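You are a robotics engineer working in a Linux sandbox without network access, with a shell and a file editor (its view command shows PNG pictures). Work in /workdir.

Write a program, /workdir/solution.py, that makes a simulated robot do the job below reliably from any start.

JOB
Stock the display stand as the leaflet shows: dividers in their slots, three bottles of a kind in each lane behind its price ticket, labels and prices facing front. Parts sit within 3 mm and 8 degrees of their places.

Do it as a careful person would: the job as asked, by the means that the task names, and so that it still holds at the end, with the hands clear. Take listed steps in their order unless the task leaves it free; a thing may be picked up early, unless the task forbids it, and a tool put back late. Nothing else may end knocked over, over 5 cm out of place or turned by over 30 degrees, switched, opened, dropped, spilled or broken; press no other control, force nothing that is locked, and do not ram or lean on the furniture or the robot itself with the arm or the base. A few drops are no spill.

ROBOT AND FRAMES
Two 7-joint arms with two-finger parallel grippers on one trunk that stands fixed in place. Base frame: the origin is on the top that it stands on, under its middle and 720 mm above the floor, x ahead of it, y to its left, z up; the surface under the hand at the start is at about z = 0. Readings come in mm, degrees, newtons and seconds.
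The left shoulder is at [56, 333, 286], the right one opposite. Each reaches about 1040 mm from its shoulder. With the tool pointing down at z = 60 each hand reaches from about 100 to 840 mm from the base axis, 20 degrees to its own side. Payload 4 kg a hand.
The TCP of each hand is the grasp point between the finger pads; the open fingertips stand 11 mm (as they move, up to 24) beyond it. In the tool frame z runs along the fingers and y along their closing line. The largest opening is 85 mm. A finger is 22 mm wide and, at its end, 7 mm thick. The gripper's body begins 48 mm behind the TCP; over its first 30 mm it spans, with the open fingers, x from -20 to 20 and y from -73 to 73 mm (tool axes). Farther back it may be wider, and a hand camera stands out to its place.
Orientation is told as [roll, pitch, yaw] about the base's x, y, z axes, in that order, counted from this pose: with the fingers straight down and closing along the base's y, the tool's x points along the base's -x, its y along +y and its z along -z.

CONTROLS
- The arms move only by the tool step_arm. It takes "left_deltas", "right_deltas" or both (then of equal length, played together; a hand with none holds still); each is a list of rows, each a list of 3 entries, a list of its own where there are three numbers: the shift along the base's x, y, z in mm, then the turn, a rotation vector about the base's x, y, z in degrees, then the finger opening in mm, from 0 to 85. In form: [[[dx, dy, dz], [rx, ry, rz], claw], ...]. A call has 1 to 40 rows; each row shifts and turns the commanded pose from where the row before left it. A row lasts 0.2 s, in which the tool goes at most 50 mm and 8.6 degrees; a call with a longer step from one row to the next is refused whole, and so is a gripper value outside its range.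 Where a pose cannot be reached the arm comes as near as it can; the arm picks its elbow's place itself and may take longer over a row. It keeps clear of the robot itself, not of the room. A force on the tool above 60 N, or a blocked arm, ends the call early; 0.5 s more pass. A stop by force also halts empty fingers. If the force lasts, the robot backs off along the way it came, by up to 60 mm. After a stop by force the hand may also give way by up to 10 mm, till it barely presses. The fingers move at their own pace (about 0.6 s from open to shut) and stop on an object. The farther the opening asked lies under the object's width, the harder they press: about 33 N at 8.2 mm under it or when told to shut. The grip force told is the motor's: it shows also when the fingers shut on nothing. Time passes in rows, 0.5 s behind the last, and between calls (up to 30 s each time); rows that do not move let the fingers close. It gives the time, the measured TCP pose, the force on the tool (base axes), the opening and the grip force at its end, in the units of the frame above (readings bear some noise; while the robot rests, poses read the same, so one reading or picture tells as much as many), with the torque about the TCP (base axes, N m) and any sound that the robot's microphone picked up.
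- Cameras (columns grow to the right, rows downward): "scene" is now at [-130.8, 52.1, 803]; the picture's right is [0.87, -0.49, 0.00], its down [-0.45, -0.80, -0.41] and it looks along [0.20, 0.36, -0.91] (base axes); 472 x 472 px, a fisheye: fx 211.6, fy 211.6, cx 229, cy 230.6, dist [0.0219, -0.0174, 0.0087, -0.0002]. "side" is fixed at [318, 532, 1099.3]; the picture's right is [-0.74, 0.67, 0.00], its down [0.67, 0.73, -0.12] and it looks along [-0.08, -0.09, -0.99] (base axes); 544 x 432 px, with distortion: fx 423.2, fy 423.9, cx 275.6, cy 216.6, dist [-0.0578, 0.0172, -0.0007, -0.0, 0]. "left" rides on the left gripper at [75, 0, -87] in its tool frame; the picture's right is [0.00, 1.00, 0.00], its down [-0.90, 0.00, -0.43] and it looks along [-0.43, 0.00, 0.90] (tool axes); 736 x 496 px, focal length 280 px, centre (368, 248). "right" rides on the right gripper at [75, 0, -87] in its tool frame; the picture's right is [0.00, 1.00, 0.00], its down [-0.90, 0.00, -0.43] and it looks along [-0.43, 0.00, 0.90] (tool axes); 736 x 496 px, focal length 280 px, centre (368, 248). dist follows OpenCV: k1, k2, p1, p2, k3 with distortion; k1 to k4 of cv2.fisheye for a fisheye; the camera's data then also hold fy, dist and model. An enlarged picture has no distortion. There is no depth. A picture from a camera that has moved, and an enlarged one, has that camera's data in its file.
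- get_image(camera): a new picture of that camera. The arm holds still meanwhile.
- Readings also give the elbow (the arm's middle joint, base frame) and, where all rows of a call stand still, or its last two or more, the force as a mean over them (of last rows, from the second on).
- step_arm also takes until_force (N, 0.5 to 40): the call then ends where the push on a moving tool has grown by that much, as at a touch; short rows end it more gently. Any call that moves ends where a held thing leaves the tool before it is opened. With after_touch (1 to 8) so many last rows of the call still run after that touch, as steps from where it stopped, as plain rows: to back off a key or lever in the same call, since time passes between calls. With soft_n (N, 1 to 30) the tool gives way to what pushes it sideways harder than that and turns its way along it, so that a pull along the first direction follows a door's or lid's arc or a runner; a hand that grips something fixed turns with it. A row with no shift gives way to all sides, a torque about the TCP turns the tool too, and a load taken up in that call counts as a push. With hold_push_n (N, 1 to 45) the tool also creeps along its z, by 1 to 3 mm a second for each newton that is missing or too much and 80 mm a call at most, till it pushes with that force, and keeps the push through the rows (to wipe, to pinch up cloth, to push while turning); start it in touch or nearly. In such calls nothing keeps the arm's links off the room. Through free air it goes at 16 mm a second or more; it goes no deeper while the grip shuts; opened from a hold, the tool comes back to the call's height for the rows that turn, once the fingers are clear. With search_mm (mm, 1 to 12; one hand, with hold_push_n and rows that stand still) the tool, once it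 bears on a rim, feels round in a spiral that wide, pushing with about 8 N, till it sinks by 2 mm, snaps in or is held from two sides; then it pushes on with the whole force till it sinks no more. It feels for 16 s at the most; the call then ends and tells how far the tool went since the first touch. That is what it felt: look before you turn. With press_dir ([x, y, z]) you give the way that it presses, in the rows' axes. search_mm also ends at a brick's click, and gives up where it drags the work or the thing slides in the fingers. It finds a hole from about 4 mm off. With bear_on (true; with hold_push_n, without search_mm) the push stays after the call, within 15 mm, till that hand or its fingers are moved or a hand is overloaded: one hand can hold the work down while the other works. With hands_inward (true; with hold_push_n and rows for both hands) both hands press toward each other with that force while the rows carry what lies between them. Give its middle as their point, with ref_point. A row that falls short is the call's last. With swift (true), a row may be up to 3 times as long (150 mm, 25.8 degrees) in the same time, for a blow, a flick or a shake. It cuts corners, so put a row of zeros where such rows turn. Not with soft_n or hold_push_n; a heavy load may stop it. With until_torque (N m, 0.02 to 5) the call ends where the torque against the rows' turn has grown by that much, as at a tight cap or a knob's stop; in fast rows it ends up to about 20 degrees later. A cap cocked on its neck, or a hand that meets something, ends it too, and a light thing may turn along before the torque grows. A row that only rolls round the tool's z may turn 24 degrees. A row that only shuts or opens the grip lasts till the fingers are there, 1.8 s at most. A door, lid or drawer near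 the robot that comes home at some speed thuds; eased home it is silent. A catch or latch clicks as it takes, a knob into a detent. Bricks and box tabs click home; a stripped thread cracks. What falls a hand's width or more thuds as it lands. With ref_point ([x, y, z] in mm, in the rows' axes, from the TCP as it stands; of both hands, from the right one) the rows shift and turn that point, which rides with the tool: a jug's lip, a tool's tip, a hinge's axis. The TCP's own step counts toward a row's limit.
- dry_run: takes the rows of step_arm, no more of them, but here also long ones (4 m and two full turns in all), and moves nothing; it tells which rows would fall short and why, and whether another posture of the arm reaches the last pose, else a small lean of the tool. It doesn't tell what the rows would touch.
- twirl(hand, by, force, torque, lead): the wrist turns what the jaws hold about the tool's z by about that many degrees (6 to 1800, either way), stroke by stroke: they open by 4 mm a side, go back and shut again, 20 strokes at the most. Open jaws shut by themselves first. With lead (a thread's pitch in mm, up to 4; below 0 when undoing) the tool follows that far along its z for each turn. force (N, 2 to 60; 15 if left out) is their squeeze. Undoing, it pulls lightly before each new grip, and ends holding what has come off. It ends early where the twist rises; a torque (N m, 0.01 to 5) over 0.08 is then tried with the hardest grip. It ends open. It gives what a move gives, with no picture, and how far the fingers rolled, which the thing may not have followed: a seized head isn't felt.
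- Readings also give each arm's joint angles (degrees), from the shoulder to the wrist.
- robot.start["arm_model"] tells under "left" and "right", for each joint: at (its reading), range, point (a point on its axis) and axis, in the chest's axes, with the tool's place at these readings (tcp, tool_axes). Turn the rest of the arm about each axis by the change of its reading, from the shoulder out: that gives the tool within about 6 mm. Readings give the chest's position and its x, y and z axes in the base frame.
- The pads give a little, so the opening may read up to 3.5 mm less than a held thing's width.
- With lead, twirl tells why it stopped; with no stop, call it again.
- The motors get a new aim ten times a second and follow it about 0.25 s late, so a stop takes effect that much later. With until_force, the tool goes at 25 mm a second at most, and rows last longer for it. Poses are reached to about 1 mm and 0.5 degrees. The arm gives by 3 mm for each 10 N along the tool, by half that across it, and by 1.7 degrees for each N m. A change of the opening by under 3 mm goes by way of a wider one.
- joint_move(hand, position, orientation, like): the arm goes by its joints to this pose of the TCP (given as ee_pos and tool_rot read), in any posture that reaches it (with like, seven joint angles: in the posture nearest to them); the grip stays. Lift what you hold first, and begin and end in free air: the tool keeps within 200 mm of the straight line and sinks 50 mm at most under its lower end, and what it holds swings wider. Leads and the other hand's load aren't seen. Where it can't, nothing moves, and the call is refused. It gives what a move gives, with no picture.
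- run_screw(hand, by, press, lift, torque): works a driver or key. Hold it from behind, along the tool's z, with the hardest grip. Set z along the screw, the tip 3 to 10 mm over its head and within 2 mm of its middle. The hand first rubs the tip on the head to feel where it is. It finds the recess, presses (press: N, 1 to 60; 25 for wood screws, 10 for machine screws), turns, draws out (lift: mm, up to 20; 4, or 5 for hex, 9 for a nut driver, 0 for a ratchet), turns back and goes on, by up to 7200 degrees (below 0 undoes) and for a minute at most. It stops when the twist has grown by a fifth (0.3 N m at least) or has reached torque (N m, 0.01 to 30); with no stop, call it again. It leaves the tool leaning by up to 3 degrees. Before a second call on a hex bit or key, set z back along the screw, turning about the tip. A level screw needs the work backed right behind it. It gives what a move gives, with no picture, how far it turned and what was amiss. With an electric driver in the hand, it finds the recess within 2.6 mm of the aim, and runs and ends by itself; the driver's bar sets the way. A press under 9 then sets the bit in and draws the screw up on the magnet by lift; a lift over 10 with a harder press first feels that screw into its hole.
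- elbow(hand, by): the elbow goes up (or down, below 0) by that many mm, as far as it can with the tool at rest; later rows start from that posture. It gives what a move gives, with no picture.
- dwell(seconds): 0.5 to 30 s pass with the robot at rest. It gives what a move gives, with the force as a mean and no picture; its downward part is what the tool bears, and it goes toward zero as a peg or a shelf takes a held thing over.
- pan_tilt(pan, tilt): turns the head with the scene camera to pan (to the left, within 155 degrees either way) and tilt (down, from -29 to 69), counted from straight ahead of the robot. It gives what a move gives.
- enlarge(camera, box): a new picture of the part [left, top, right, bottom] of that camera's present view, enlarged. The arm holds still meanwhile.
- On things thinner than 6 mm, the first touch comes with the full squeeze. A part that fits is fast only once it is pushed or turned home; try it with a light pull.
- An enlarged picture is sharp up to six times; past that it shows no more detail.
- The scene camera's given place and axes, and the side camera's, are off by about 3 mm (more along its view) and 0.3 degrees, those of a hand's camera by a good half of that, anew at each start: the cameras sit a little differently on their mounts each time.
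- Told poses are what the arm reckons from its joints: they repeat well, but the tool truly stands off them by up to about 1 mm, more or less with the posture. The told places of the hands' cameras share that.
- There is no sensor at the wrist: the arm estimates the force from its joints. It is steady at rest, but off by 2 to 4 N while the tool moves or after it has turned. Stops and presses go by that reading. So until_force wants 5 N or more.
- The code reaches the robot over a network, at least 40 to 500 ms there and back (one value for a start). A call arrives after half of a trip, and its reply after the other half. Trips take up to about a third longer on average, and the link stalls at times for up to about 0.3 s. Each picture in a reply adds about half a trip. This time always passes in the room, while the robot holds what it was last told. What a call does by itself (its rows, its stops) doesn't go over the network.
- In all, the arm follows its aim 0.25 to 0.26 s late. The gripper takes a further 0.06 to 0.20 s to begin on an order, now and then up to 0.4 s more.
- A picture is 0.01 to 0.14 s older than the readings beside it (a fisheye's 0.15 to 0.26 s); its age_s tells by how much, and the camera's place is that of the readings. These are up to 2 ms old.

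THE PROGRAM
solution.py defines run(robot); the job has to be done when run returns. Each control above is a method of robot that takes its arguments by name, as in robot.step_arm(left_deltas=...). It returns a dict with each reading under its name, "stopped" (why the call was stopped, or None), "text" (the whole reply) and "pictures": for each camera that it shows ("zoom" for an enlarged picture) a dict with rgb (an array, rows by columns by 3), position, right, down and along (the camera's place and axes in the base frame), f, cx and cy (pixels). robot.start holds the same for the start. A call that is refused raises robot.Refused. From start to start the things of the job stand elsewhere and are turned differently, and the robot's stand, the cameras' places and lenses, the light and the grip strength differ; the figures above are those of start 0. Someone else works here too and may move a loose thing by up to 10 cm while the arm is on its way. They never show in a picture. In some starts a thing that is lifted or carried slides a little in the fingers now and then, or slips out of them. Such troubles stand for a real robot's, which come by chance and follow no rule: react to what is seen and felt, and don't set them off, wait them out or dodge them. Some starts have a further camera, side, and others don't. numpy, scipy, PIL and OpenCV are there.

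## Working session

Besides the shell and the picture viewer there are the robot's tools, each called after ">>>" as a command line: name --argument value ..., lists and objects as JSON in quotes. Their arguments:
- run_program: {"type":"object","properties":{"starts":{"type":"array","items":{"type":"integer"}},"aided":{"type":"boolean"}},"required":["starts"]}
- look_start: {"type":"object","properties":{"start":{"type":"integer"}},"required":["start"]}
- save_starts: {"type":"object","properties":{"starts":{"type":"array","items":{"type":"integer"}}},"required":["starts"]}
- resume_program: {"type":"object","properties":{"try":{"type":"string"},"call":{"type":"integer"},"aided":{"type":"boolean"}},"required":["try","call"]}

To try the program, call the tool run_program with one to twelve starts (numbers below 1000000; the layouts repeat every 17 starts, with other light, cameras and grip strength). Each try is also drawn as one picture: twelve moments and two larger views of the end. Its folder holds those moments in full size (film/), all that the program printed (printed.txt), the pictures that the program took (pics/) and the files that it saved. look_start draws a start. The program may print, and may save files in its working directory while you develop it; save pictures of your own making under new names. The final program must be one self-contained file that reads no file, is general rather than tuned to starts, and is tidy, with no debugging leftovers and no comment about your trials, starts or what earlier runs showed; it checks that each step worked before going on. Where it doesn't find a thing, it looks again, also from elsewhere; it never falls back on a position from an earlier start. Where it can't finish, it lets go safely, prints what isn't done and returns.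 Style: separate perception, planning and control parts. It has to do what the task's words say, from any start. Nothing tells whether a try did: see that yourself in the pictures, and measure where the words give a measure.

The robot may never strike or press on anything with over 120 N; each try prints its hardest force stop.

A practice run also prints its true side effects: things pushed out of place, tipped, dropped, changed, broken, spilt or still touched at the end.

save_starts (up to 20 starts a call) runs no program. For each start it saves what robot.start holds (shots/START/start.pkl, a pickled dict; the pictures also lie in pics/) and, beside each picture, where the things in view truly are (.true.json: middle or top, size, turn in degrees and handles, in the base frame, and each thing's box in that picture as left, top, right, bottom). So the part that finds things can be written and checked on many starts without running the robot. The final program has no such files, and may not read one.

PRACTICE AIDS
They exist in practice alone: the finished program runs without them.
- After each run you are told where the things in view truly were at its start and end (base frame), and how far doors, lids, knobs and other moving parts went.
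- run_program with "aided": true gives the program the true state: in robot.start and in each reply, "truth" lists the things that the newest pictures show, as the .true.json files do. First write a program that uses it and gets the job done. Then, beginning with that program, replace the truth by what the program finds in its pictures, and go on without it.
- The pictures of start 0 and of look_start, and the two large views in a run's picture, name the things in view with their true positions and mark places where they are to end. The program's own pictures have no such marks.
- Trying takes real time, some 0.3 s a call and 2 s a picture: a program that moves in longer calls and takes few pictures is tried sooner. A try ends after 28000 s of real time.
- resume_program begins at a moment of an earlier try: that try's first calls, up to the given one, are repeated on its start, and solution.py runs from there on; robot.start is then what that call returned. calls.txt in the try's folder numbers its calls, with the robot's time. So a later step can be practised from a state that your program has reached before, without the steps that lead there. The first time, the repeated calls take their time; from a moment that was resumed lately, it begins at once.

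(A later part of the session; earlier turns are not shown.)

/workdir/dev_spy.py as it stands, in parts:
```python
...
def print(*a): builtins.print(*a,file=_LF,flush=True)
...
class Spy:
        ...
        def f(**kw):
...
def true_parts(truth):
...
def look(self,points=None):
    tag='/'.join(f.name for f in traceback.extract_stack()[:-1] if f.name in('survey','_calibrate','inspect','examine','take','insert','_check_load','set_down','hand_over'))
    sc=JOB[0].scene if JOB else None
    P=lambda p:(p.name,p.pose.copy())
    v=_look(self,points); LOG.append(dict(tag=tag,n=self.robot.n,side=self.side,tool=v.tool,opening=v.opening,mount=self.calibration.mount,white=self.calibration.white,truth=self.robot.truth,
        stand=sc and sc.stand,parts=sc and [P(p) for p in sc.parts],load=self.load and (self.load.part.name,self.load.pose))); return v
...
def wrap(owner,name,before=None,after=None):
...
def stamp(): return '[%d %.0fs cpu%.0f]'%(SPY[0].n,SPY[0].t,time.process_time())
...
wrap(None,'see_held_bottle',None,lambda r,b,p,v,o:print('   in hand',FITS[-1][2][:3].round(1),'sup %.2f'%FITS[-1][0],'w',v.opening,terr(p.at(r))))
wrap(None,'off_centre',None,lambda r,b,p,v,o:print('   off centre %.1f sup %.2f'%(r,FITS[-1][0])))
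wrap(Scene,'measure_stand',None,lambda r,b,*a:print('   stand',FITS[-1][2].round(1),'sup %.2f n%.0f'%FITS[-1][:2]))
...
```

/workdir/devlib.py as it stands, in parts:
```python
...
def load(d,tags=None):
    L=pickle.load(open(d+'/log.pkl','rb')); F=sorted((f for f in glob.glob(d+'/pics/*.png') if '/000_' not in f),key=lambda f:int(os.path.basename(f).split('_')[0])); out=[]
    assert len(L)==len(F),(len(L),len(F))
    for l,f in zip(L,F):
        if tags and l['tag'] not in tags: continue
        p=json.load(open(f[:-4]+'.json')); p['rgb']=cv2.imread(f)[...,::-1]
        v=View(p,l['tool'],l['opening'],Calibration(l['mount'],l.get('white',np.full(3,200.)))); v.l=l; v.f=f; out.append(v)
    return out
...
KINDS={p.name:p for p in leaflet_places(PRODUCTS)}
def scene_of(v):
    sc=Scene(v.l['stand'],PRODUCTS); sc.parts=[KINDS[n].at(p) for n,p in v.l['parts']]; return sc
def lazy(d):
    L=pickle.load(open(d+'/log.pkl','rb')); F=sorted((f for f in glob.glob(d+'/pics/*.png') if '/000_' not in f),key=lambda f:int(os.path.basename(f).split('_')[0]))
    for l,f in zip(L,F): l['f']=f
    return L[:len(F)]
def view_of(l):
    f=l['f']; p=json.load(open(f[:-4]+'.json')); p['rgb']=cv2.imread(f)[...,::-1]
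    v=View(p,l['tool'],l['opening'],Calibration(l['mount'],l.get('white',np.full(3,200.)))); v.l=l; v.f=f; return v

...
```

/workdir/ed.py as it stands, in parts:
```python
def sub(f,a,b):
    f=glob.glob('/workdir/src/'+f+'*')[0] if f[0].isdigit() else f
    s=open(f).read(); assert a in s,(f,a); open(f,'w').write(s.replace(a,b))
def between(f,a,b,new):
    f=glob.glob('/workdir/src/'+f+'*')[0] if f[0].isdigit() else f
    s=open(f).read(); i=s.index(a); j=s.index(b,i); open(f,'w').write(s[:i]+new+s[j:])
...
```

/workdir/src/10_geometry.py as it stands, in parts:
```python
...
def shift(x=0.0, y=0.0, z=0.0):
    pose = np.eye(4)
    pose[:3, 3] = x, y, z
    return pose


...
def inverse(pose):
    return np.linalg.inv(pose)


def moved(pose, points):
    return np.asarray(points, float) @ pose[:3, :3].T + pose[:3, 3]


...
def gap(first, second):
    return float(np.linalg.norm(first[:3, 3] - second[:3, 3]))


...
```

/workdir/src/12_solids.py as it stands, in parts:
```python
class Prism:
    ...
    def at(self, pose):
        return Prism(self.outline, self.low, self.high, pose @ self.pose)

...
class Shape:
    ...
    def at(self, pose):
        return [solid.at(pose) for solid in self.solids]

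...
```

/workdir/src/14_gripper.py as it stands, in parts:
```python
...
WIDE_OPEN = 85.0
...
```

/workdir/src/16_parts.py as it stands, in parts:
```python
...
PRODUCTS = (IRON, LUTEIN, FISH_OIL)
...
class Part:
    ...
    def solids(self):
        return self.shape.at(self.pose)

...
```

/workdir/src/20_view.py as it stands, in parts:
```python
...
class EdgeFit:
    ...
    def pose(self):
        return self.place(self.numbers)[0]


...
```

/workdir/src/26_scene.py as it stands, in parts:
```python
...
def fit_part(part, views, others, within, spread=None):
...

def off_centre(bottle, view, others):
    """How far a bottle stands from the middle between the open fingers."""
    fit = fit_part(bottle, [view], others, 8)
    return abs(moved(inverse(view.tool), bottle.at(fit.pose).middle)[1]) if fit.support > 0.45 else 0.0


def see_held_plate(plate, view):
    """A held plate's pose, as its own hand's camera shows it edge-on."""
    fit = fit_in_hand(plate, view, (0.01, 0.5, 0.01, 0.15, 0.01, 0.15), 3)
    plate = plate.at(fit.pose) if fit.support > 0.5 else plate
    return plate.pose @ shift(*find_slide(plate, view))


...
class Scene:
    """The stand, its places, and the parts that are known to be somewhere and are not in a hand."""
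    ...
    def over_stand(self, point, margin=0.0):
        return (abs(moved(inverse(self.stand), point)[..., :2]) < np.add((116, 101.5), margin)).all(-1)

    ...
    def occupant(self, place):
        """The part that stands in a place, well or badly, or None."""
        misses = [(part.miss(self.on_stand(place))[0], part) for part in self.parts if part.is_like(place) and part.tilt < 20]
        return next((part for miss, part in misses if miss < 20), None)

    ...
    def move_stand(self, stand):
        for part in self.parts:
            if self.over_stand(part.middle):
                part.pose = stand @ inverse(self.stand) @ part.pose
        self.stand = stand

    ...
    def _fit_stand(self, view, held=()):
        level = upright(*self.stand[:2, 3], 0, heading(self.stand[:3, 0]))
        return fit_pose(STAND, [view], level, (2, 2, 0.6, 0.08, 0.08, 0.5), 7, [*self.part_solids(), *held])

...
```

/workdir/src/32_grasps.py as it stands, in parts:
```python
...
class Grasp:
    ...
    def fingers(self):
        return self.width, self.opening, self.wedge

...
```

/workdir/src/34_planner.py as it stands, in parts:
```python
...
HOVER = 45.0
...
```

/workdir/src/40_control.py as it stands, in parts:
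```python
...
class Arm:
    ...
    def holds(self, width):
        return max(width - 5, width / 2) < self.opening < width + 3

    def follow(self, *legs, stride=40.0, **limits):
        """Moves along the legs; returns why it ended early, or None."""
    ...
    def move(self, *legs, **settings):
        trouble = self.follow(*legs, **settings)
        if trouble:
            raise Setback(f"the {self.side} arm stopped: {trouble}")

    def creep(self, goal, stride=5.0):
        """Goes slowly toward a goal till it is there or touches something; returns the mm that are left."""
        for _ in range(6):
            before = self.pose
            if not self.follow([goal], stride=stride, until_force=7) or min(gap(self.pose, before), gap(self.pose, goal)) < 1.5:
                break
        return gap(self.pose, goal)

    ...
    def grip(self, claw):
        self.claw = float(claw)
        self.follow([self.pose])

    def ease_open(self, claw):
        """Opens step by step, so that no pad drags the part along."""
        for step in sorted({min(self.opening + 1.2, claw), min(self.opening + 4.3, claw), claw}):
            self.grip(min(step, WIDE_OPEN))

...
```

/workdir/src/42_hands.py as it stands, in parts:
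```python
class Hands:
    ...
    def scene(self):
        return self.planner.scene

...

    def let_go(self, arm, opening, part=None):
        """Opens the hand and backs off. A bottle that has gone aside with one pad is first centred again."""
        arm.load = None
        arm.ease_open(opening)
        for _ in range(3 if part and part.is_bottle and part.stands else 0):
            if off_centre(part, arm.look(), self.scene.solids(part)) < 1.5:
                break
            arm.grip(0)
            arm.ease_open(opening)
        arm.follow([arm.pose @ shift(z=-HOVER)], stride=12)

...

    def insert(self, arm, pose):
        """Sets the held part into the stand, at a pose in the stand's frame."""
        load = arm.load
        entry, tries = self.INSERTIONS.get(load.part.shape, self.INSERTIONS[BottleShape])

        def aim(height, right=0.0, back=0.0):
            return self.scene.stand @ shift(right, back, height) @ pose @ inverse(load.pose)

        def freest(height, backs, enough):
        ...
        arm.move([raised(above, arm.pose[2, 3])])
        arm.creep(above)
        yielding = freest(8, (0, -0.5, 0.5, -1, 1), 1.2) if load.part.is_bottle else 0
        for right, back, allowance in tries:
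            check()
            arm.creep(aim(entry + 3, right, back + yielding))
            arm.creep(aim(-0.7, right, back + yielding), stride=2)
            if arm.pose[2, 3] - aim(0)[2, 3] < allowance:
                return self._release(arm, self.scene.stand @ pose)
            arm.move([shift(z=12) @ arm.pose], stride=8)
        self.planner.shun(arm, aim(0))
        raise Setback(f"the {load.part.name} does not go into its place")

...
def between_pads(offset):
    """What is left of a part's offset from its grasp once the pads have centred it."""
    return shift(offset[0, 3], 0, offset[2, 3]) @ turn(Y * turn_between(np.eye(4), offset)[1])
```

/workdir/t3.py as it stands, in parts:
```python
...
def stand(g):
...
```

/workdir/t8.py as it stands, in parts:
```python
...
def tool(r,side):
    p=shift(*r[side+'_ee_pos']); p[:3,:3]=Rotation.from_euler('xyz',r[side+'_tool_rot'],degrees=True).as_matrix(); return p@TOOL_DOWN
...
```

View /workdir/v/a.png

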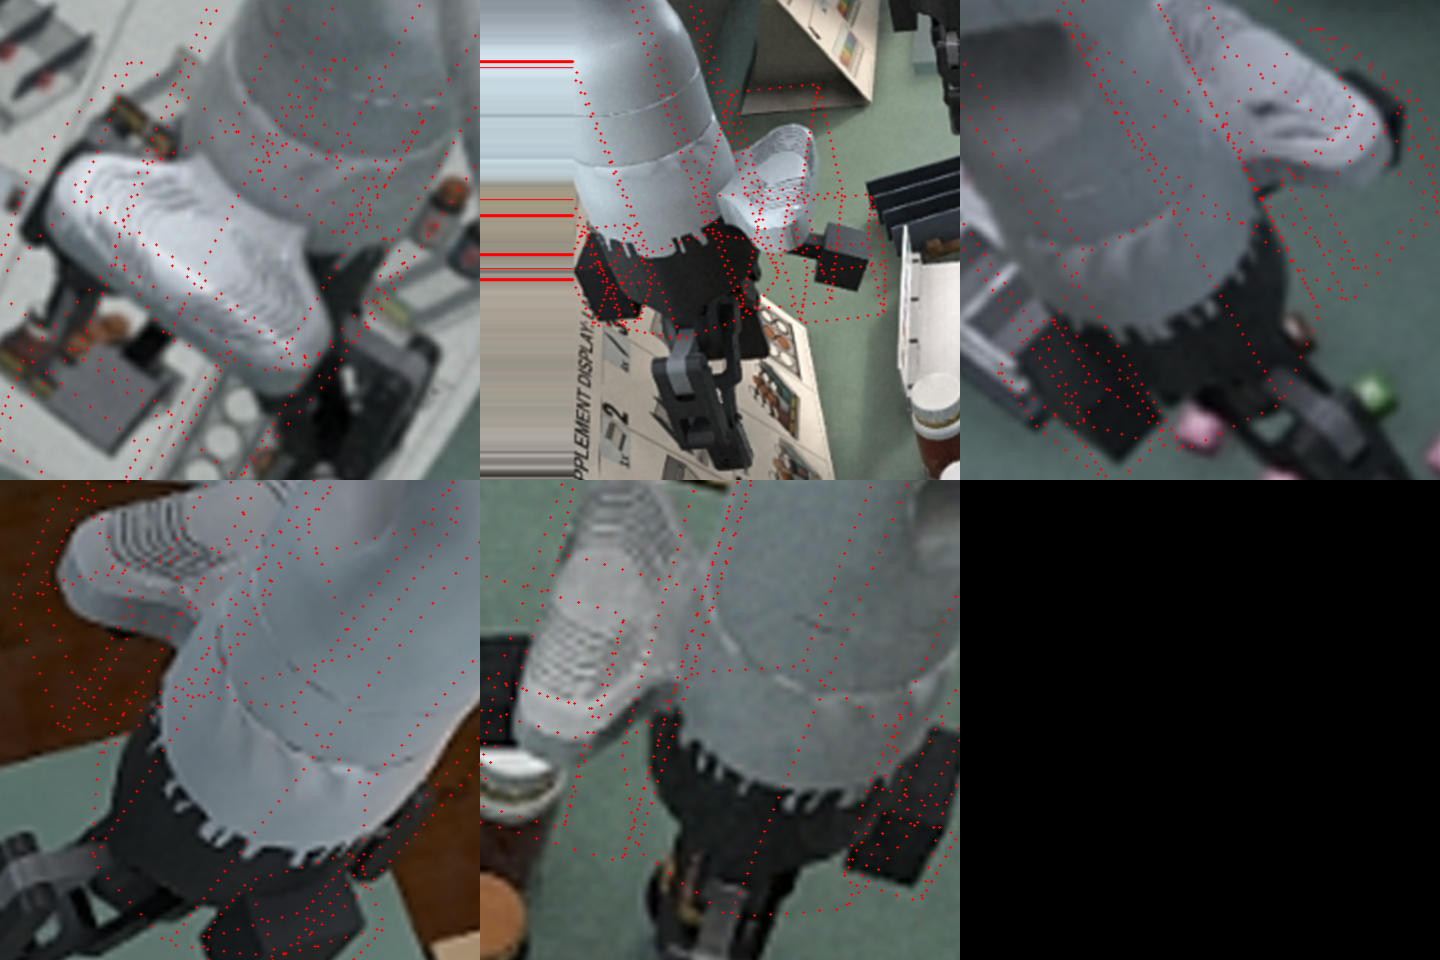

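```bash
cd /workdir; cat > t63.py <<'E'
# release picture vs inspection vs truth
exec(open('devlib.py').read())
R=[]
for d in sys.argv[1:]:
    L=lazy(d); pend={}
    for tag,g in itertools.groupby(enumerate(L),key=lambda l:l[1]['tag']):
        g=list(g)
        if tag=='insert':
            i,l=g[-1]; v=view_of(l); sc=scene_of(v); p=sc.parts[-1]
            if not p.is_bottle: continue
            k=next((k for k,q in enumerate(sc.places) if sc.occupant(q) is p),None)
            sf=sc._fit_stand(v); sc.move_stand(sf.pose); f=fit_part(p,[v],sc.solids(p),8)
            pre=L[g[0][0]-1]
            pend[k]=(moved(inverse(sc.stand),p.at(f.pose).middle)-sc.places[k].middle,(inverse(l['tool'])@sc.stand)[:3,:3],l['n'],l['side'],len(g),sf.count,f.support,pre['load'][1])
        if tag.endswith('inspect') and len(g)>=4 and pend:
            l=g[-1][1]; sc=Scene(l['stand'],PRODUCTS); sc.parts=[KINDS[n].at(p) for n,p in l['parts']]
            S,P=true_parts(g[2][1]['truth'] or [])
            for k,(e,Rt,n,s,m,cnt,sup,lp) in pend.items():
                p=sc.occupant(sc.places[k])
                if not p: continue
                e2=moved(inverse(sc.stand),p.middle)-sc.places[k].middle
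                t=[moved(inverse(S),q.middle)-sc.places[k].middle for q in P if q.is_bottle and gap(q.pose,p.pose)<15] or [np.full(3,np.nan)]
                R.append(dict(d=d,k=k,n=n,s=s,m=m,e=e,e2=e2,t=t[0],Rt=Rt,cnt=cnt,sup=sup,lp=lp))
            pend={}
pickle.dump(R,open('/tmp/t63.pkl','wb'))
E
python3 t63.py runs/026_*; cat > t64.py <<'E'
import pickle,numpy as np,itertools
np.set_printoptions(suppress=True,precision=2,linewidth=200)
R=pickle.load(open('/tmp/t63.pkl','rb'))
T=lambda r,k:(r['Rt']@(r[k]*[1,1,0]))[:2]
for d,g in itertools.groupby(R,key=lambda r:r['d']):
    g=list(g); print(d)
    print('   k/arm  ',' '.join('%3d%s%d'%(r['k'],r['s'][0],r['m']) for r in g))
    print('   camdir ',' '.join('%5.0f'%np.degrees(np.arctan2(r['Rt'][0,1],r['Rt'][0,0])) for r in g))
    for k in('e','e2'): print('   x',k.ljust(5),' '.join('%5.1f'%T(r,k)[0] for r in g),'| y',' '.join('%5.1f'%T(r,k)[1] for r in g))
A={k:np.array([T(r,k) for r in R]) for k in('e','e2','t')}
for a,b in (('e','e2'),('e','t'),('e2','t')): print(a,b,np.nanmean(A[a]-A[b],0),np.nanstd(A[a]-A[b],0))
for a in A: print(a,np.nanmean(A[a],0),np.nanstd(A[a],0),'stand frame',np.nanmean([r[a] for r in R],0))
E
python3 t64.py
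```

```text
runs/026_start208
   k/arm     7l1   8l1   9l2   9l1  10l1  11l1  12l1  13l1  14l1  15l1  15l2
   camdir    -90   -45  -105  -105   -75   -90   -60  -103    61   -45  -120
   x e      -1.5   0.3   4.3  -0.0  -0.1  -0.5  -1.3  -0.3   0.0  -2.9  -0.5 | y  -0.5   0.0  -0.9  -1.4  -0.5  -0.2   0.6  -0.9  -0.1  -0.2  -0.0
   x e2     -1.2  -0.2   4.6   0.2  -0.3  -0.8  -1.1  -0.8   0.1  -2.3  -0.3 | y  -0.8  -0.4  -1.0  -1.1  -0.8  -0.4   0.4  -1.2  -0.3  -0.6  -0.3
runs/026_start218
   k/arm     7l1   8l1   9l1  10l2  11l2  12l1  13r1  14r2  15r3
   camdir    -90   -30  -105   -75   -90   -45  -120    60    45
   x e      -1.5  -0.3  -0.8   0.0  -0.0   0.4   0.0   1.1   1.9 | y  -0.9  -0.2  -0.4  -0.6  -0.4  -0.4  -0.3  -0.7   0.3
   x e2     -1.3  -0.1  -1.2  -0.2  -0.5   0.7  -0.4   0.7   2.2 | y  -1.3  -0.2  -0.6  -0.6  -0.5  -0.7  -0.3  -0.5   0.6
runs/026_start222
   k/arm     7l1   8l1   9l1  10l1  11r1  12r1  13r1  14r1  15l1
   camdir    -75  -180   180    60    90  -135   120    90   119
   x e      -0.9   1.0  -0.3   0.1   0.7  -1.0   0.3  -0.2   0.0 | y   0.2   0.4  -1.0  -0.0   0.1  -0.9  -0.0  -0.2   0.7
   x e2     -0.9   0.9   0.2  -0.1   0.6  -0.6  -0.6  -0.9   0.5 | y   1.0   0.6  -1.0  -0.5  -0.7  -0.4   0.1  -0.6  -0.0
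runs/026_start225
   k/arm     7l1   8l1   9l1  10l1  11l1  12l1
   camdir   -105   -45  -104   -75   -90   -60
   x e      -0.2   0.9  -0.4   1.3   0.1   0.2 | y  -0.3  -1.0  -0.1  -0.6  -0.3  -0.4
   x e2     -0.4   0.5  -0.8   0.9   0.0   0.4 | y  -0.6  -0.2  -0.3  -0.2  -0.6  -0.3
runs/026_start232
   k/arm     7l1   8l2   9l1  10l1  11l1  12l1  13l1  14l1  15l1
   camdir    180   180  -165  -119    60    75   120    60    90
   x e      -0.1   0.6   0.6  -0.3   0.9  -0.5  -0.1   1.1   0.1 | y   0.5   0.6  -0.0   1.4  -0.2   0.2  -1.8   0.3  -0.4
   x e2     -0.7   0.1   0.8  -0.6   1.1   0.1  -0.5   1.5   0.4 | y   0.5   0.5  -0.2   1.5  -0.1  -0.0  -1.3   0.4  -0.3
runs/026_start236
   k/arm     7l1   8l1   9l1  10l1  11r1  12r1  13r1  14r1  15l1
   camdir     15   135   -90   -75   -90    45  -120  -120    90
   x e       0.1   0.8  -1.3   0.4  -1.0  -0.9  -0.8   0.7  -0.1 | y  -0.1  -0.5   0.2   0.1   0.1  -0.7   0.0   0.4  -0.6
   x e2     -0.3   0.7  -0.4  -0.2  -0.9  -1.6  -1.0   0.9   0.2 | y   0.2  -0.2  -0.4   0.9   0.9  -1.2   0.0   0.6  -1.3
runs/026_start243
   k/arm     7l1   8l2   9l1  10l1  11l1  12l1  13l1  14r1  15l1  15l1
   camdir    -60  -180   -60    60    60   -89   105   120    90    61
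   x e      -0.3  -0.5  -1.3  -0.8  -0.2   0.2  -0.5   0.5   0.3   0.8 | y  -1.0   0.1   0.4   0.4   0.1   1.3  -0.9   0.0   1.1   0.0
   x e2     -0.9  -0.7  -1.3  -0.8  -0.0   0.2   0.2   0.5   1.7   1.8 | y  -0.6   0.9   0.5   0.2  -0.4   1.4  -0.8  -0.2   1.3   0.0
runs/026_start255
   k/arm     7l1   8l1   9l1  10l1  11l1  12l1  13l1  14l1  15l1
   camdir    180  -180   180    75    60    80  -120    90    91
   x e      -0.3   0.5   0.1   0.7   0.5   0.0  -0.2  -0.0   1.2 | y   0.2  -0.1   0.6   1.0   0.1   0.5  -0.7   0.1  -0.3
   x e2     -0.9  -0.3  -0.1   0.7   0.5   0.5  -0.4  -0.0   0.2 | y   0.3   0.2   0.5   0.9  -0.3   0.6  -0.8   0.8   0.3
e e2 [0.04 0.01] [0.44 0.37]
e t [-0.03 -0.05] [0.79 0.65]
e2 t [-0.05 -0.08] [0.57 0.54]
e [ 0.01 -0.12] [0.92 0.59] stand frame [0.07 0.21 0.07]
e2 [-0.03 -0.13] [0.98 0.67] stand frame [0.08 0.28 0.03]
t [-0.01 -0.08] [1.25 0.81] stand frame [0.12 0.72 0.  ]
```

```bash
cd /workdir && ls; ls shots/200 shots/200/pics; head -c 900 shots/200/pics/*scene.true.json; ls look* 2>/dev/null | head
```

```text
__pycache__
bottles.pkl
build.sh
calls.py
dev_a.py
dev_arm0.py
dev_drop.py
dev_job0.py
dev_plates.py
dev_reach.py
dev_rel.py
dev_spy.py
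dev_state.py
dev_x.py
devlib.py
e1.py
e2.py
e3.py
e4.py
e5.py
e6.py
e7.py
ed.py
labels.pkl
labels2.pkl
lg.sh
lib0.py
mkresume.py
mont.py
o1.txt
o2.txt
old
pic.py
pics
placed.pkl
runs
sb.sh
shots
sm.sh
solution.py
src
start0
summ.py
t1.py
t10.py
t11.py
t12.py
t13.py
t14.py
t15.py
t16.py
t17.py
t18.py
t19.py
t2.py
t20.py
t21.py
t22.py
t23.py
t24.py
t25.py
t26.py
t27.py
t28.py
t29.py
t3.py
t30.py
t31.py
t32.py
t33.py
t34.py
t35.py
t36.py
t37.py
t38.py
t39.py
t4.py
t40.py
t41.py
t42.py
t43.py
t44.py
t45.py
t46.py
t47.py
t48.py
t49.py
t5.py
t50.py
t51.py
t52.py
t53.py
t54.py
t55.py
t56.py
t57.py
t58.py
t59.py
t6.py
t60.py
t61.py
t62.py
t63.py
t64.py
t7.py
t8.py
t9.py
v
shots/200:
pics
start.pkl

shots/200/pics:
000_left.json
000_left.png
000_left.true.json
000_right.json
000_right.png
000_right.true.json
000_scene.json
000_scene.png
000_scene.true.json
000_side.json
000_side.png
000_side.true.json
{"time_s": 0.0, "things": [{"name": "display stand", "centre": [276.0, 168.0, 37.0], "size": [232.0, 204.0, 74.0], "yaw": -5.0, "tilt": 0, "foot_top_z": [0.0, 74.0], "box": [153, 244, 217, 307]}, {"name": "lane divider", "centre": [361.0, -23.0, 30.0], "size": [4.0, 189.0, 44.0], "yaw": -82.0, "tilt": 0, "foot_top_z": [8.0, 52.0], "box": [230, 237, 238, 279]}, {"name": "lane divider", "centre": [366.0, -58.0, 30.0], "size": [4.0, 189.0, 44.0], "yaw": -82.0, "tilt": 0, "foot_top_z": [8.0, 52.0], "box": [238, 236, 247, 278]}, {"name": "lane divider", "centre": [371.0, -94.0, 30.0], "size": [4.0, 189.0, 44.0], "yaw": -82.0, "tilt": 0, "foot_top_z": [8.0, 52.0], "box": [245, 236, 256, 277]}, {"name": "lane divider", "centre": [376.0, -130.0, 30.0], "size": [4.0, 189.0, 44.0], "yaw": -82.0, "tilt": 0, "foot_top_z": [8.0, 52.0], "box": [253, 236, 264, 276]}, {"name": "price ticket", "centre":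 
```

View /workdir/runs/026_start243/film.png

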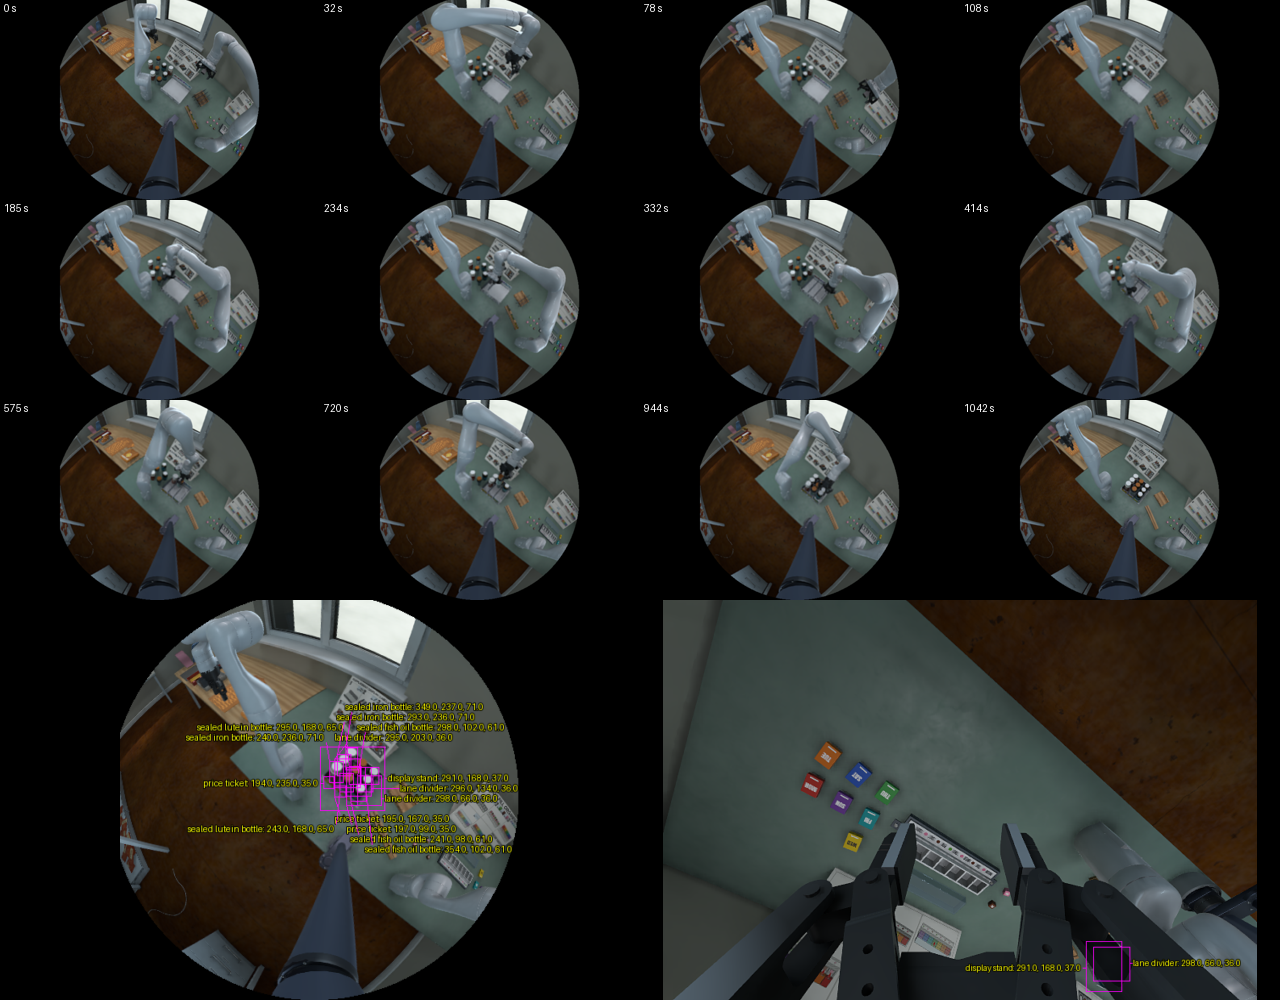

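```bash
cd /workdir && ls -la pics start0/pics | head -50; head -12 t2.py t3.py t4.py t5.py | cut -c1-170; grep -l -i "leaflet\|mark" t*.py e*.py old/* 2>/dev/null
```

```text
pics:
total 8
drwxr-xr-x  2 agent agent 4096 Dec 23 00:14 .
drwxr-xr-x 11 agent agent 4096 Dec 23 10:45 ..

start0/pics:
total 1772
drwxr-xr-x 2 agent agent   4096 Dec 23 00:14 .
drwxr-xr-x 3 agent agent   4096 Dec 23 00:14 ..
-rw-r--r-- 1 agent agent    191 Jan  1  1970 000_left.json
-rw-r--r-- 1 agent agent 510768 Jan  1  1970 000_left.png
-rw-r--r-- 1 agent agent    191 Jan  1  1970 000_right.json
-rw-r--r-- 1 agent agent 547785 Jan  1  1970 000_right.png
-rw-r--r-- 1 agent agent    270 Jan  1  1970 000_scene.json
-rw-r--r-- 1 agent agent 325730 Jan  1  1970 000_scene.png
-rw-r--r-- 1 agent agent    272 Jan  1  1970 000_side.json
-rw-r--r-- 1 agent agent 397719 Jan  1  1970 000_side.png
==> t2.py <==
import json,numpy as np
P='runs/003_start0/pics/'
def cam(n):
    c=json.load(open(P+n+'.json')); return {k:np.array(v) for k,v in c.items()}
def ray(c,u,v):
    d=c['along']+c['right']*(u-c['cx'])/c['f']+c['down']*(v-c['cy'])/c['f']; return d/np.linalg.norm(d)
def tri(*obs):
    A=np.zeros((3,3));b=np.zeros(3)
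    for c,u,v in obs:
        d=ray(c,u,v);M=np.eye(3)-np.outer(d,d);A+=M;b+=M@c['position']
    X=np.linalg.solve(A,b)
    return X.round(2),[np.linalg.norm(np.cross(X-c['position'],ray(c,u,v))).round(2) for c,u,v in obs]

==> t3.py <==
exec(open('devlib.py').read())
log=pickle.load(open('runs/004_start9/log.pkl','rb'))
G=dict(h2=23,hb=101.5,hw=116,hd=101.5,floor=14,top=74,wall=98.7,rail=32,rb=89.4,rf0=-91.7,rf1=-83,slot=2.3,bw=1.5,bd=1.5,ch=23,c0=-97.5,c1=-94.5,c2=-92.01,cw=1.5,cd=1.5,c
def stand(g):
    s=[block((-g['hw'],g['hw']),(-g['hd'],g['hd']),(0,g['floor'])),block((-g['hw'],g['hw']),(g['wall'],g['hd']),(g['floor'],g['top']))]
    xs=[-g['hw']]+[x+k*g['slot'] for x in(-102,-34,34,102) for k in(-1,1)]+[g['hw']]
    for i in range(5):
        o=bevelled(xs[2*i],xs[2*i+1],g['floor'],g['rail'],(g['bw'],g['bd']),i>0,i<4)
        s+=[along_y(o,(g['rb'],g['wall'])),along_y(o,(g['rf0'],g['rf1']))]
    s.append(along_x(bevelled(-g['hd'],g['c0'],g['floor'],g['ch'],(g['cw'],g['cd']),False,True),(-g['hw'],g['hw'])))
    s.append(along_x([(g['c1'],g['floor']),(g['rf0'],g['floor']),(g['rf0'],g['h2']),(g['c1']+g['cw2'],g['h2']),(g['c1'],g['h2']-g['cd'])],(-g['hw'],g['hw'])))
    xs=[-g['hw']]+[x+k*g['pocket'] for x in(-68,0,68) for k in(-1,1)]+[g['hw']]

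==> t4.py <==
exec(open('devlib.py').read())
out=[]
for run,S in(('005_start10',upright(286,-155,0,-90)),('005_start3',upright(369,348,0,-89))):
    log=pickle.load(open(f'runs/{run}/log.pkl','rb'))
    V=[View(l['pic'],l['tool'],85) for l in log if l['tag']=='stand']
    M,e=find_mount(V,S); print(len(V),moved(M,CAMERA)-CAMERA,turn_between(np.eye(4),M),e)
    for l in log:
        if l['tag']=='bottle': l['mount']=M; out.append(l)
pickle.dump(out,open('bottles.pkl','wb'))
ims=[]
for k in('iron','lutein','fish'):
    B=[l for l in out if k in l['thing']['name']]; print(k,len(B))

==> t5.py <==
exec(open('devlib.py').read())
B=pickle.load(open('bottles.pkl','rb'))
for pr in PRODUCTS:
    out=[]
    for l in B:
        if pr.name not in l['thing']['name']: continue
        v=View(l['pic'],l['tool'],85,l['mount'])
        f=fit_pose(pr.bottle,[v],upright(*l['thing']['centre'][:2],0,l['thing']['yaw']),[2,2,.3,.05,.05,.001],6)
        out.append(read_label(Part(pr.bottle,pr,f.pose),[v]))
    print(np.array(out).T)
t30.py
e1.py
old/40_control.py
```

View /workdir/start0/pics/000_right.png

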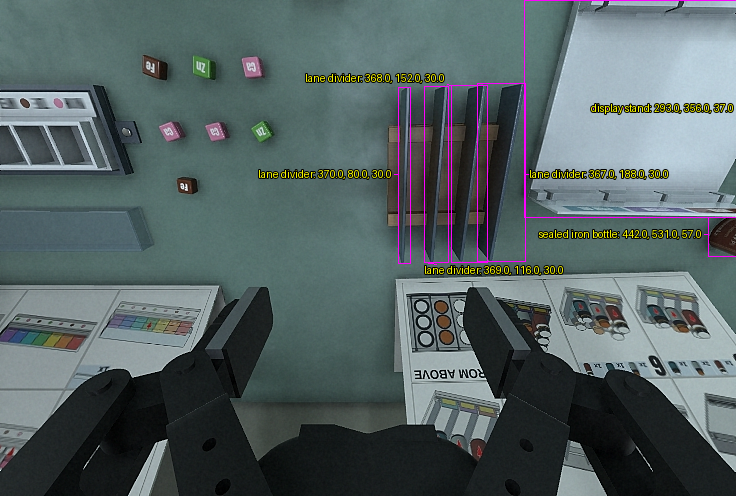

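```bash
cd /workdir && grep -A32 "lutein bottle 14" runs/026_start222/log.txt | cut -c1-160; cat src/22_label.py; cat t30.py | head -30
```

```text
== [464 656s cpu57] lutein bottle 14
   can_take True right lutein bottle [317. 346.  51.] g167 w41/49 lean15 direct twist 2.5
   measure True lutein bottle 1 [-1.5  2.3 -0.2] sup 0.84 terr [-1.6  1.  -0.6] yaw -0 tilt 0/0
   label 0.1 32
   measure True lutein bottle 1 [ 0.9 -0.4 -0. ] sup 0.86 terr [-0.6  0.6 -0.6] yaw -0 tilt 0/0
   label 0.6 5
   in hand [-0.6 -0.6  0. ] sup 0.68 w 40.7 terr [-1.1  1.2 -0.6] yaw -1 tilt 0/0
   stand [-0.6  0.1 -0.1 -0.   0.   0.1] sup 0.98 n282
   label -98.2 0
   in hand [ 0.4 -0.1 -2.4] sup 0.75 w 40.7 terr [-0.5  0.7  1.1] yaw -4 tilt 0/1
   stand [-0.2 -0.1 -0.1 -0.   0.  -0. ] sup 0.97 n104
   release [484 682s cpu58] [-0.53 -0.7   1.56] [-0.5, -1.4, 4.4]
   off centre 0.5 sup 0.73
== [489 688s cpu58] fish oil bottle 15
   jm 491 right [-85.9, 14.4, 5.7, 76.3, -1.3, 89.3, -74.6]
   can_take True left fish oil bottle [200. 441.  47.] g183 w39/47 lean15 direct twist 4.2
   measure True fish oil bottle 1 [-1.7 -0.  -0.2] sup 0.79 terr [-1.4 -0.7  0.2] yaw 1 tilt 0/0
   label -1.2 22
   measure True fish oil bottle 1 [0.  0.2 0.2] sup 0.81 terr [-1.4 -0.5  0.4] yaw -0 tilt 0/0
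   label -0.1 14
   in hand [-0.   0.5 -0.6] sup 0.85 w 39.5 terr [-0.8 -0.1  0.3] yaw 0 tilt 0/0
   stand [ 0.5  0.6  0.  -0.   0.  -0. ] sup 0.98 n52
   label 3.1 6
   in hand [-0.4  0.3  0.3] sup 0.77 w 39.5 terr [-0.4 -0.7  0.5] yaw 0 tilt 0/0
   stand [ 0.5  0.1  0.  -0.   0.   0.1] sup 0.98 n21
   release [511 726s cpu61] [0.51 0.11 0.52] [-0.3, 0.1, -0.2]
   off centre 1.1 sup 0.81
INSPECT [525 743s cpu62] True 0.0/0 0.0/0 0.0/0 0.0/0 0.0/0 0.0/0 0.0/0 1.4/1 1.1/0 1.1/0 0.6/1 0.7/0 1.5/0 0.7/0 1.1/0 0.5/0 
   true 0.3/0 0.9/0 1.1/0 1.3/0 0.7/0 1.0/0 0.7/0 2.1/1 - 1.0/1 0.3/1 1.2/1 1.2/0 0.9/0 1.4/5 1.7/1
   label -1.1 17
   label 3.5 16
   label -2.1 11
   jm 530 left [-92.4, 15.0, -2.9, 75.5, 0.6, 89.8, 21.8]
CLEAR = 4.5


def label_print(product, angles, heights):
    """The label's print, unrolled, with a row for each height and a column for each angle."""
    def share(values, start, stop):
        return np.clip(np.minimum(values - start, stop - values) / (values[1] - values[0]) + 0.5, 0, 1)

    picture = np.zeros((len(heights), len(angles)))
    for left, right, low, high, lightness in product.print:
        picture += np.outer(share(heights, low, high), share(angles, left, right)) * (lightness - picture)
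    return picture


def lines_in(pictures, weights):
    """Unrolled pictures as unit vectors, without shading and gloss, which change only slowly from row to row."""
    def smoothed(blur):
        return (ndimage.gaussian_filter(pictures * weights, (0, blur, 1), mode="constant")[:, weights > 0]
                / ndimage.gaussian_filter(weights, (blur, 1), mode="constant")[weights > 0])

    return unit((smoothed(0.5) - smoothed(3.5)) * weights[weights > 0])


def read_label(bottle, views, others=()):
    """How far the label is turned from the front of the bottle's pose, and how clear that is (CLEAR is enough)."""
    angles = np.arange(-180.0, 180, 2)
    heights = np.arange(bottle.shape.label[0] + 3, bottle.shape.label[1] - 2.5, 1.5)
    printed, evidence = label_print(bottle.product, angles, heights), np.zeros(len(angles))
    for view in views:
        eye = moved(inverse(bottle.pose), view.eye)
        columns = np.argmin(abs(wrapped(angles - heading(eye) - 90))) + np.arange(-35, 36)
        around, up = np.meshgrid(np.radians(angles.take(columns, mode="wrap")), heights)
        outward = np.stack([np.sin(around), -np.cos(around), 0 * up], -1)
        points = bottle.shape.radius * outward + up[..., None] * Z
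        seen = dot(outward, unit((eye - points) * [1, 1, 0])) > 0.35
        seen[seen] = view.shows(moved(bottle.pose, points[seen]), others)
        if seen.sum() < 300:
            continue
        facing, scale = seen * dot(outward, unit(eye - points)), view.focal / np.linalg.norm(eye - points[seen].mean(0))
        blur = 0.55 / (scale * facing[seen].mean()), 0.9 / scale
        blurred = ndimage.gaussian_filter(printed, blur, mode=("nearest", "wrap"))
        turned = np.array([blurred.take(columns - int(angle / 2), axis=1, mode="wrap") for angle in angles])
        colours = np.array([view.colours(moved(bottle.pose, points + rise * Z)) for rise in (-2, -1, 0, 1, 2)])
        lightness = np.log((colours @ [0.45, 0.4, 0.15]).clip(0) + 25)
        match = (lines_in(turned, facing) @ lines_in(lightness, facing).T).max(1).clip(0, 0.97)
        evidence -= np.sqrt(min(facing.sum() * scale**2, 1500) / 2) * np.log(1 - match**2)
    best = np.argmax(evidence)
    before, here, after = evidence[[best - 1, best, (best + 1) % len(angles)]]
    rival = evidence[abs(wrapped(angles - angles[best])) > 20].max()
    angle = angles[best] + np.clip((after - before) / max(2 * here - before - after, 1e-9), -1, 1)
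    return angle, here - rival


exec(open('devlib.py').read())
ims=[]
for d,n in (('runs/011_start7',309),('runs/011_start13',271),('runs/011_start0',0),('runs/011_start1',0),('runs/011_start4',0)):
    L=lazy(d); I=[l for l in L if l['tag'].endswith('inspect')]
    k=next(k for k in range(0,len(I),3) if sum('ticket' in p.name for p in map(scene_of(view_of(I[k])).occupant,leaflet_places(PRODUCTS)) if p)==3)
    V=[view_of(l) for l in I[k:k+3]]; sc=scene_of(V[0])
    V=[f.views[0].carried(sc.stand@inverse(f.pose)) for f in map(sc._fit_stand,V)]
    print(d,I[k]['n'],[(t['centre'],t['tilt']) for t in V[1].l['truth'] if 'ticket' in t['name']])
    for place in sc.places[4:7]:
        p=sc.occupant(place); o=sc.solids(p); p.pose=sc.on_stand(place).pose
        fit = fit_part(p, V, o, 10, (0.3, 0.2, 4, 1.0, 2, 0.15))
        f2 = fit_part(p, V, o, 12, (1.5, 0.2, 4, 1.0, 6, 0.15))
        home = fit_part(p, V, o, 2, (0.5, 0.3, 0.1, 1.5, 0.05, 0.15))
        print('  ',p.name,'old',fit.numbers.round(1),'%.2f n%.0f'%(fit.support,fit.count),'new',f2.numbers.round(1),'%.2f'%f2.support,'home %.2f'%home.support)
    if n:
        for v in V:
            im=draw(v,[(TICKET,sc.on_stand(pl).pose) for pl in sc.places[4:7]],2,1.3); u=(v.project(moved(sc.stand,[0,-96,35]))*2).astype(int)
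            ims.append(im[max(0,u[1]-250):u[1]+250,max(0,u[0]-300):u[0]+300])
sheet(ims,3)
```

```bash
cd /workdir && sed -i 's/sc.move_stand(sf.pose); f=/f=/' t63.py && python3 t63.py runs/026_* && python3 t64.py | tail -6; python3 - <<'E'
import pickle,numpy as np
R=pickle.load(open('/tmp/t63.pkl','rb'))
c=np.array([r['cnt'] for r in R]); d=np.array([np.linalg.norm((r['e']-r['e2'])[:2]) for r in R])
for a,b in((0,50),(50,120),(120,300),(300,9999)): m=(c>=a)&(c<b); print(a,b,m.sum(),np.sqrt((d[m]**2).mean()).round(2),d[m].max().round(2))
e=np.array([np.linalg.norm(r['e'][:2]) for r in R]); print([(t,(e>t).mean().round(2)) for t in(1.2,1.4,1.6,2)])
E
```

```text
e e2 [0.01 0.04] [0.5  0.43]
e t [-0.07 -0.01] [0.85 0.68]
e2 t [-0.05 -0.08] [0.57 0.54]
e [-0.02 -0.09] [0.89 0.58] stand frame [0.07 0.16 0.08]
e2 [-0.03 -0.13] [0.98 0.67] stand frame [0.08 0.28 0.03]
t [-0.01 -0.08] [1.25 0.81] stand frame [0.12 0.72 0.  ]
0 50 11 0.91 1.97
50 120 7 0.75 1.27
120 300 22 0.57 1.05
300 9999 32 0.63 1.13
[(1.2, np.float64(0.24)), (1.4, np.float64(0.15)), (1.6, np.float64(0.07)), (2, np.float64(0.03))]
```

```bash
cd /workdir && cat > /tmp/e.py <<'E'
exec(open('ed.py').read())
between('26','def off_centre(','def see_held_plate','''def see_released_bottle(bottle, view, others):
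    """The pose of a bottle that stands between the open fingers."""
    fit = fit_part(bottle, [view], others, 8)
    return fit.pose if fit.support > 0.45 else bottle.pose


''')
between('42','    def let_go(','    def insert(','''    def let_go(self, arm, opening):
        arm.load = None
        arm.ease_open(opening)
        arm.follow([arm.pose @ shift(z=-HOVER)], stride=12)

    def _release(self, arm, pose):
        load, arm.load = arm.load, None
        part = load.part.at(pose)
        self.scene.parts.append(part)
        if part.is_bottle and part.stands:
            self._true_up(arm, load, part)
        self.let_go(arm, load.grasp.opening)

    def _true_up(self, arm, load, bottle):
        """Opens the hand and looks at the bottle. If that has gone aside, it is gripped again and shifted back."""
        for limit in (1.5, 1.8, 2.2) if self.scene.over_stand(bottle.middle) else (3.0, 3.0):
            arm.ease_open(load.grasp.opening)
            seen = see_released_bottle(bottle, arm.look(), self.scene.solids(bottle))
            if gap(seen, bottle.pose) < limit:
                break
            arm.grip(0)
            if not arm.holds(load.grasp.width):
                break
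            in_hand = between_pads(inverse(arm.pose) @ seen @ inverse(load.pose)) @ load.pose
            self._shuffle(arm, bottle.pose @ inverse(in_hand))

    @staticmethod
    def _shuffle(arm, tool):
        """Moves a held bottle a little, barely lifting it."""
        arm.move([shift(z=1.5) @ tool], stride=1.5)
        arm.creep(shift(z=-0.3) @ tool, stride=1.0)

    def adjust(self, arm, pose):
        """Brings a bottle that has just been gripped near a pose in the stand's frame right to it."""
        self._shuffle(arm, self.scene.stand @ pose @ inverse(arm.load.pose))
        self._release(arm, self.scene.stand @ pose)

''')
sub('42','''return self._release(arm, self.scene.stand @ pose)
            arm.move''','''return self._release(arm, self.scene.stand @ shift(y=yielding) @ pose)
            arm.move''')
sub('40','''        for step in sorted({min(self.opening + 1.2, claw), min(self.opening + 4.3, claw), claw}):
            self.grip(min(step, WIDE_OPEN))''','''        for step in np.minimum([self.opening + 1.2, self.opening + 4.3, claw], min(claw, WIDE_OPEN)):
            if step != self.claw:
                self.grip(step)''')
sub('dev_spy.py',"wrap(None,'off_centre',None,lambda r,b,p,v,o:print('   off centre %.1f sup %.2f'%(r,FITS[-1][0])))","wrap(None,'see_released_bottle',None,lambda r,b,p,v,o:print('   off centre %.1f sup %.2f'%(gap(r,p.pose),FITS[-1][0]),(r-p.pose)[:3,3]@v.tool[:3,:3]))\nwrap(Hands,'adjust',lambda s,a,p:print('   adjust',stamp(),moved(inverse(s.scene.stand@p),(a.pose@a.load.pose)[:3,3])))")
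E
python3 /tmp/e.py; cat ed.py; grep -n "def shift" -A6 src/10_geometry.py; grep -n "def gap" -A3 src/10_geometry.py; grep -n "def see_released" -A10 src/26_scene.py
```

```text
def sub(f,a,b):
    f=glob.glob('/workdir/src/'+f+'*')[0] if f[0].isdigit() else f
    s=open(f).read(); assert a in s,(f,a); open(f,'w').write(s.replace(a,b))
def between(f,a,b,new):
    f=glob.glob('/workdir/src/'+f+'*')[0] if f[0].isdigit() else f
    s=open(f).read(); i=s.index(a); j=s.index(b,i); open(f,'w').write(s[:i]+new+s[j:])
import glob
9:def shift(x=0.0, y=0.0, z=0.0):
10-    pose = np.eye(4)
11-    pose[:3, 3] = x, y, z
12-    return pose
13-
14-
15-def turn(rotation_vector):
46:def gap(first, second):
47-    return float(np.linalg.norm(first[:3, 3] - second[:3, 3]))
48-
49-
251:def see_released_bottle(bottle, view, others):
252-    """The pose of a bottle that stands between the open fingers."""
253-    fit = fit_part(bottle, [view], others, 8)
254-    return fit.pose if fit.support > 0.45 else bottle.pose
255-
256-
257-def see_held_plate(plate, view):
258-    """A held plate's pose, as its own hand's camera shows it edge-on."""
259-    fit = fit_in_hand(plate, view, (0.01, 0.5, 0.01, 0.15, 0.01, 0.15), 3)
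260-    plate = plate.at(fit.pose) if fit.support > 0.5 else plate
261-    return plate.pose @ shift(*find_slide(plate, view))
```

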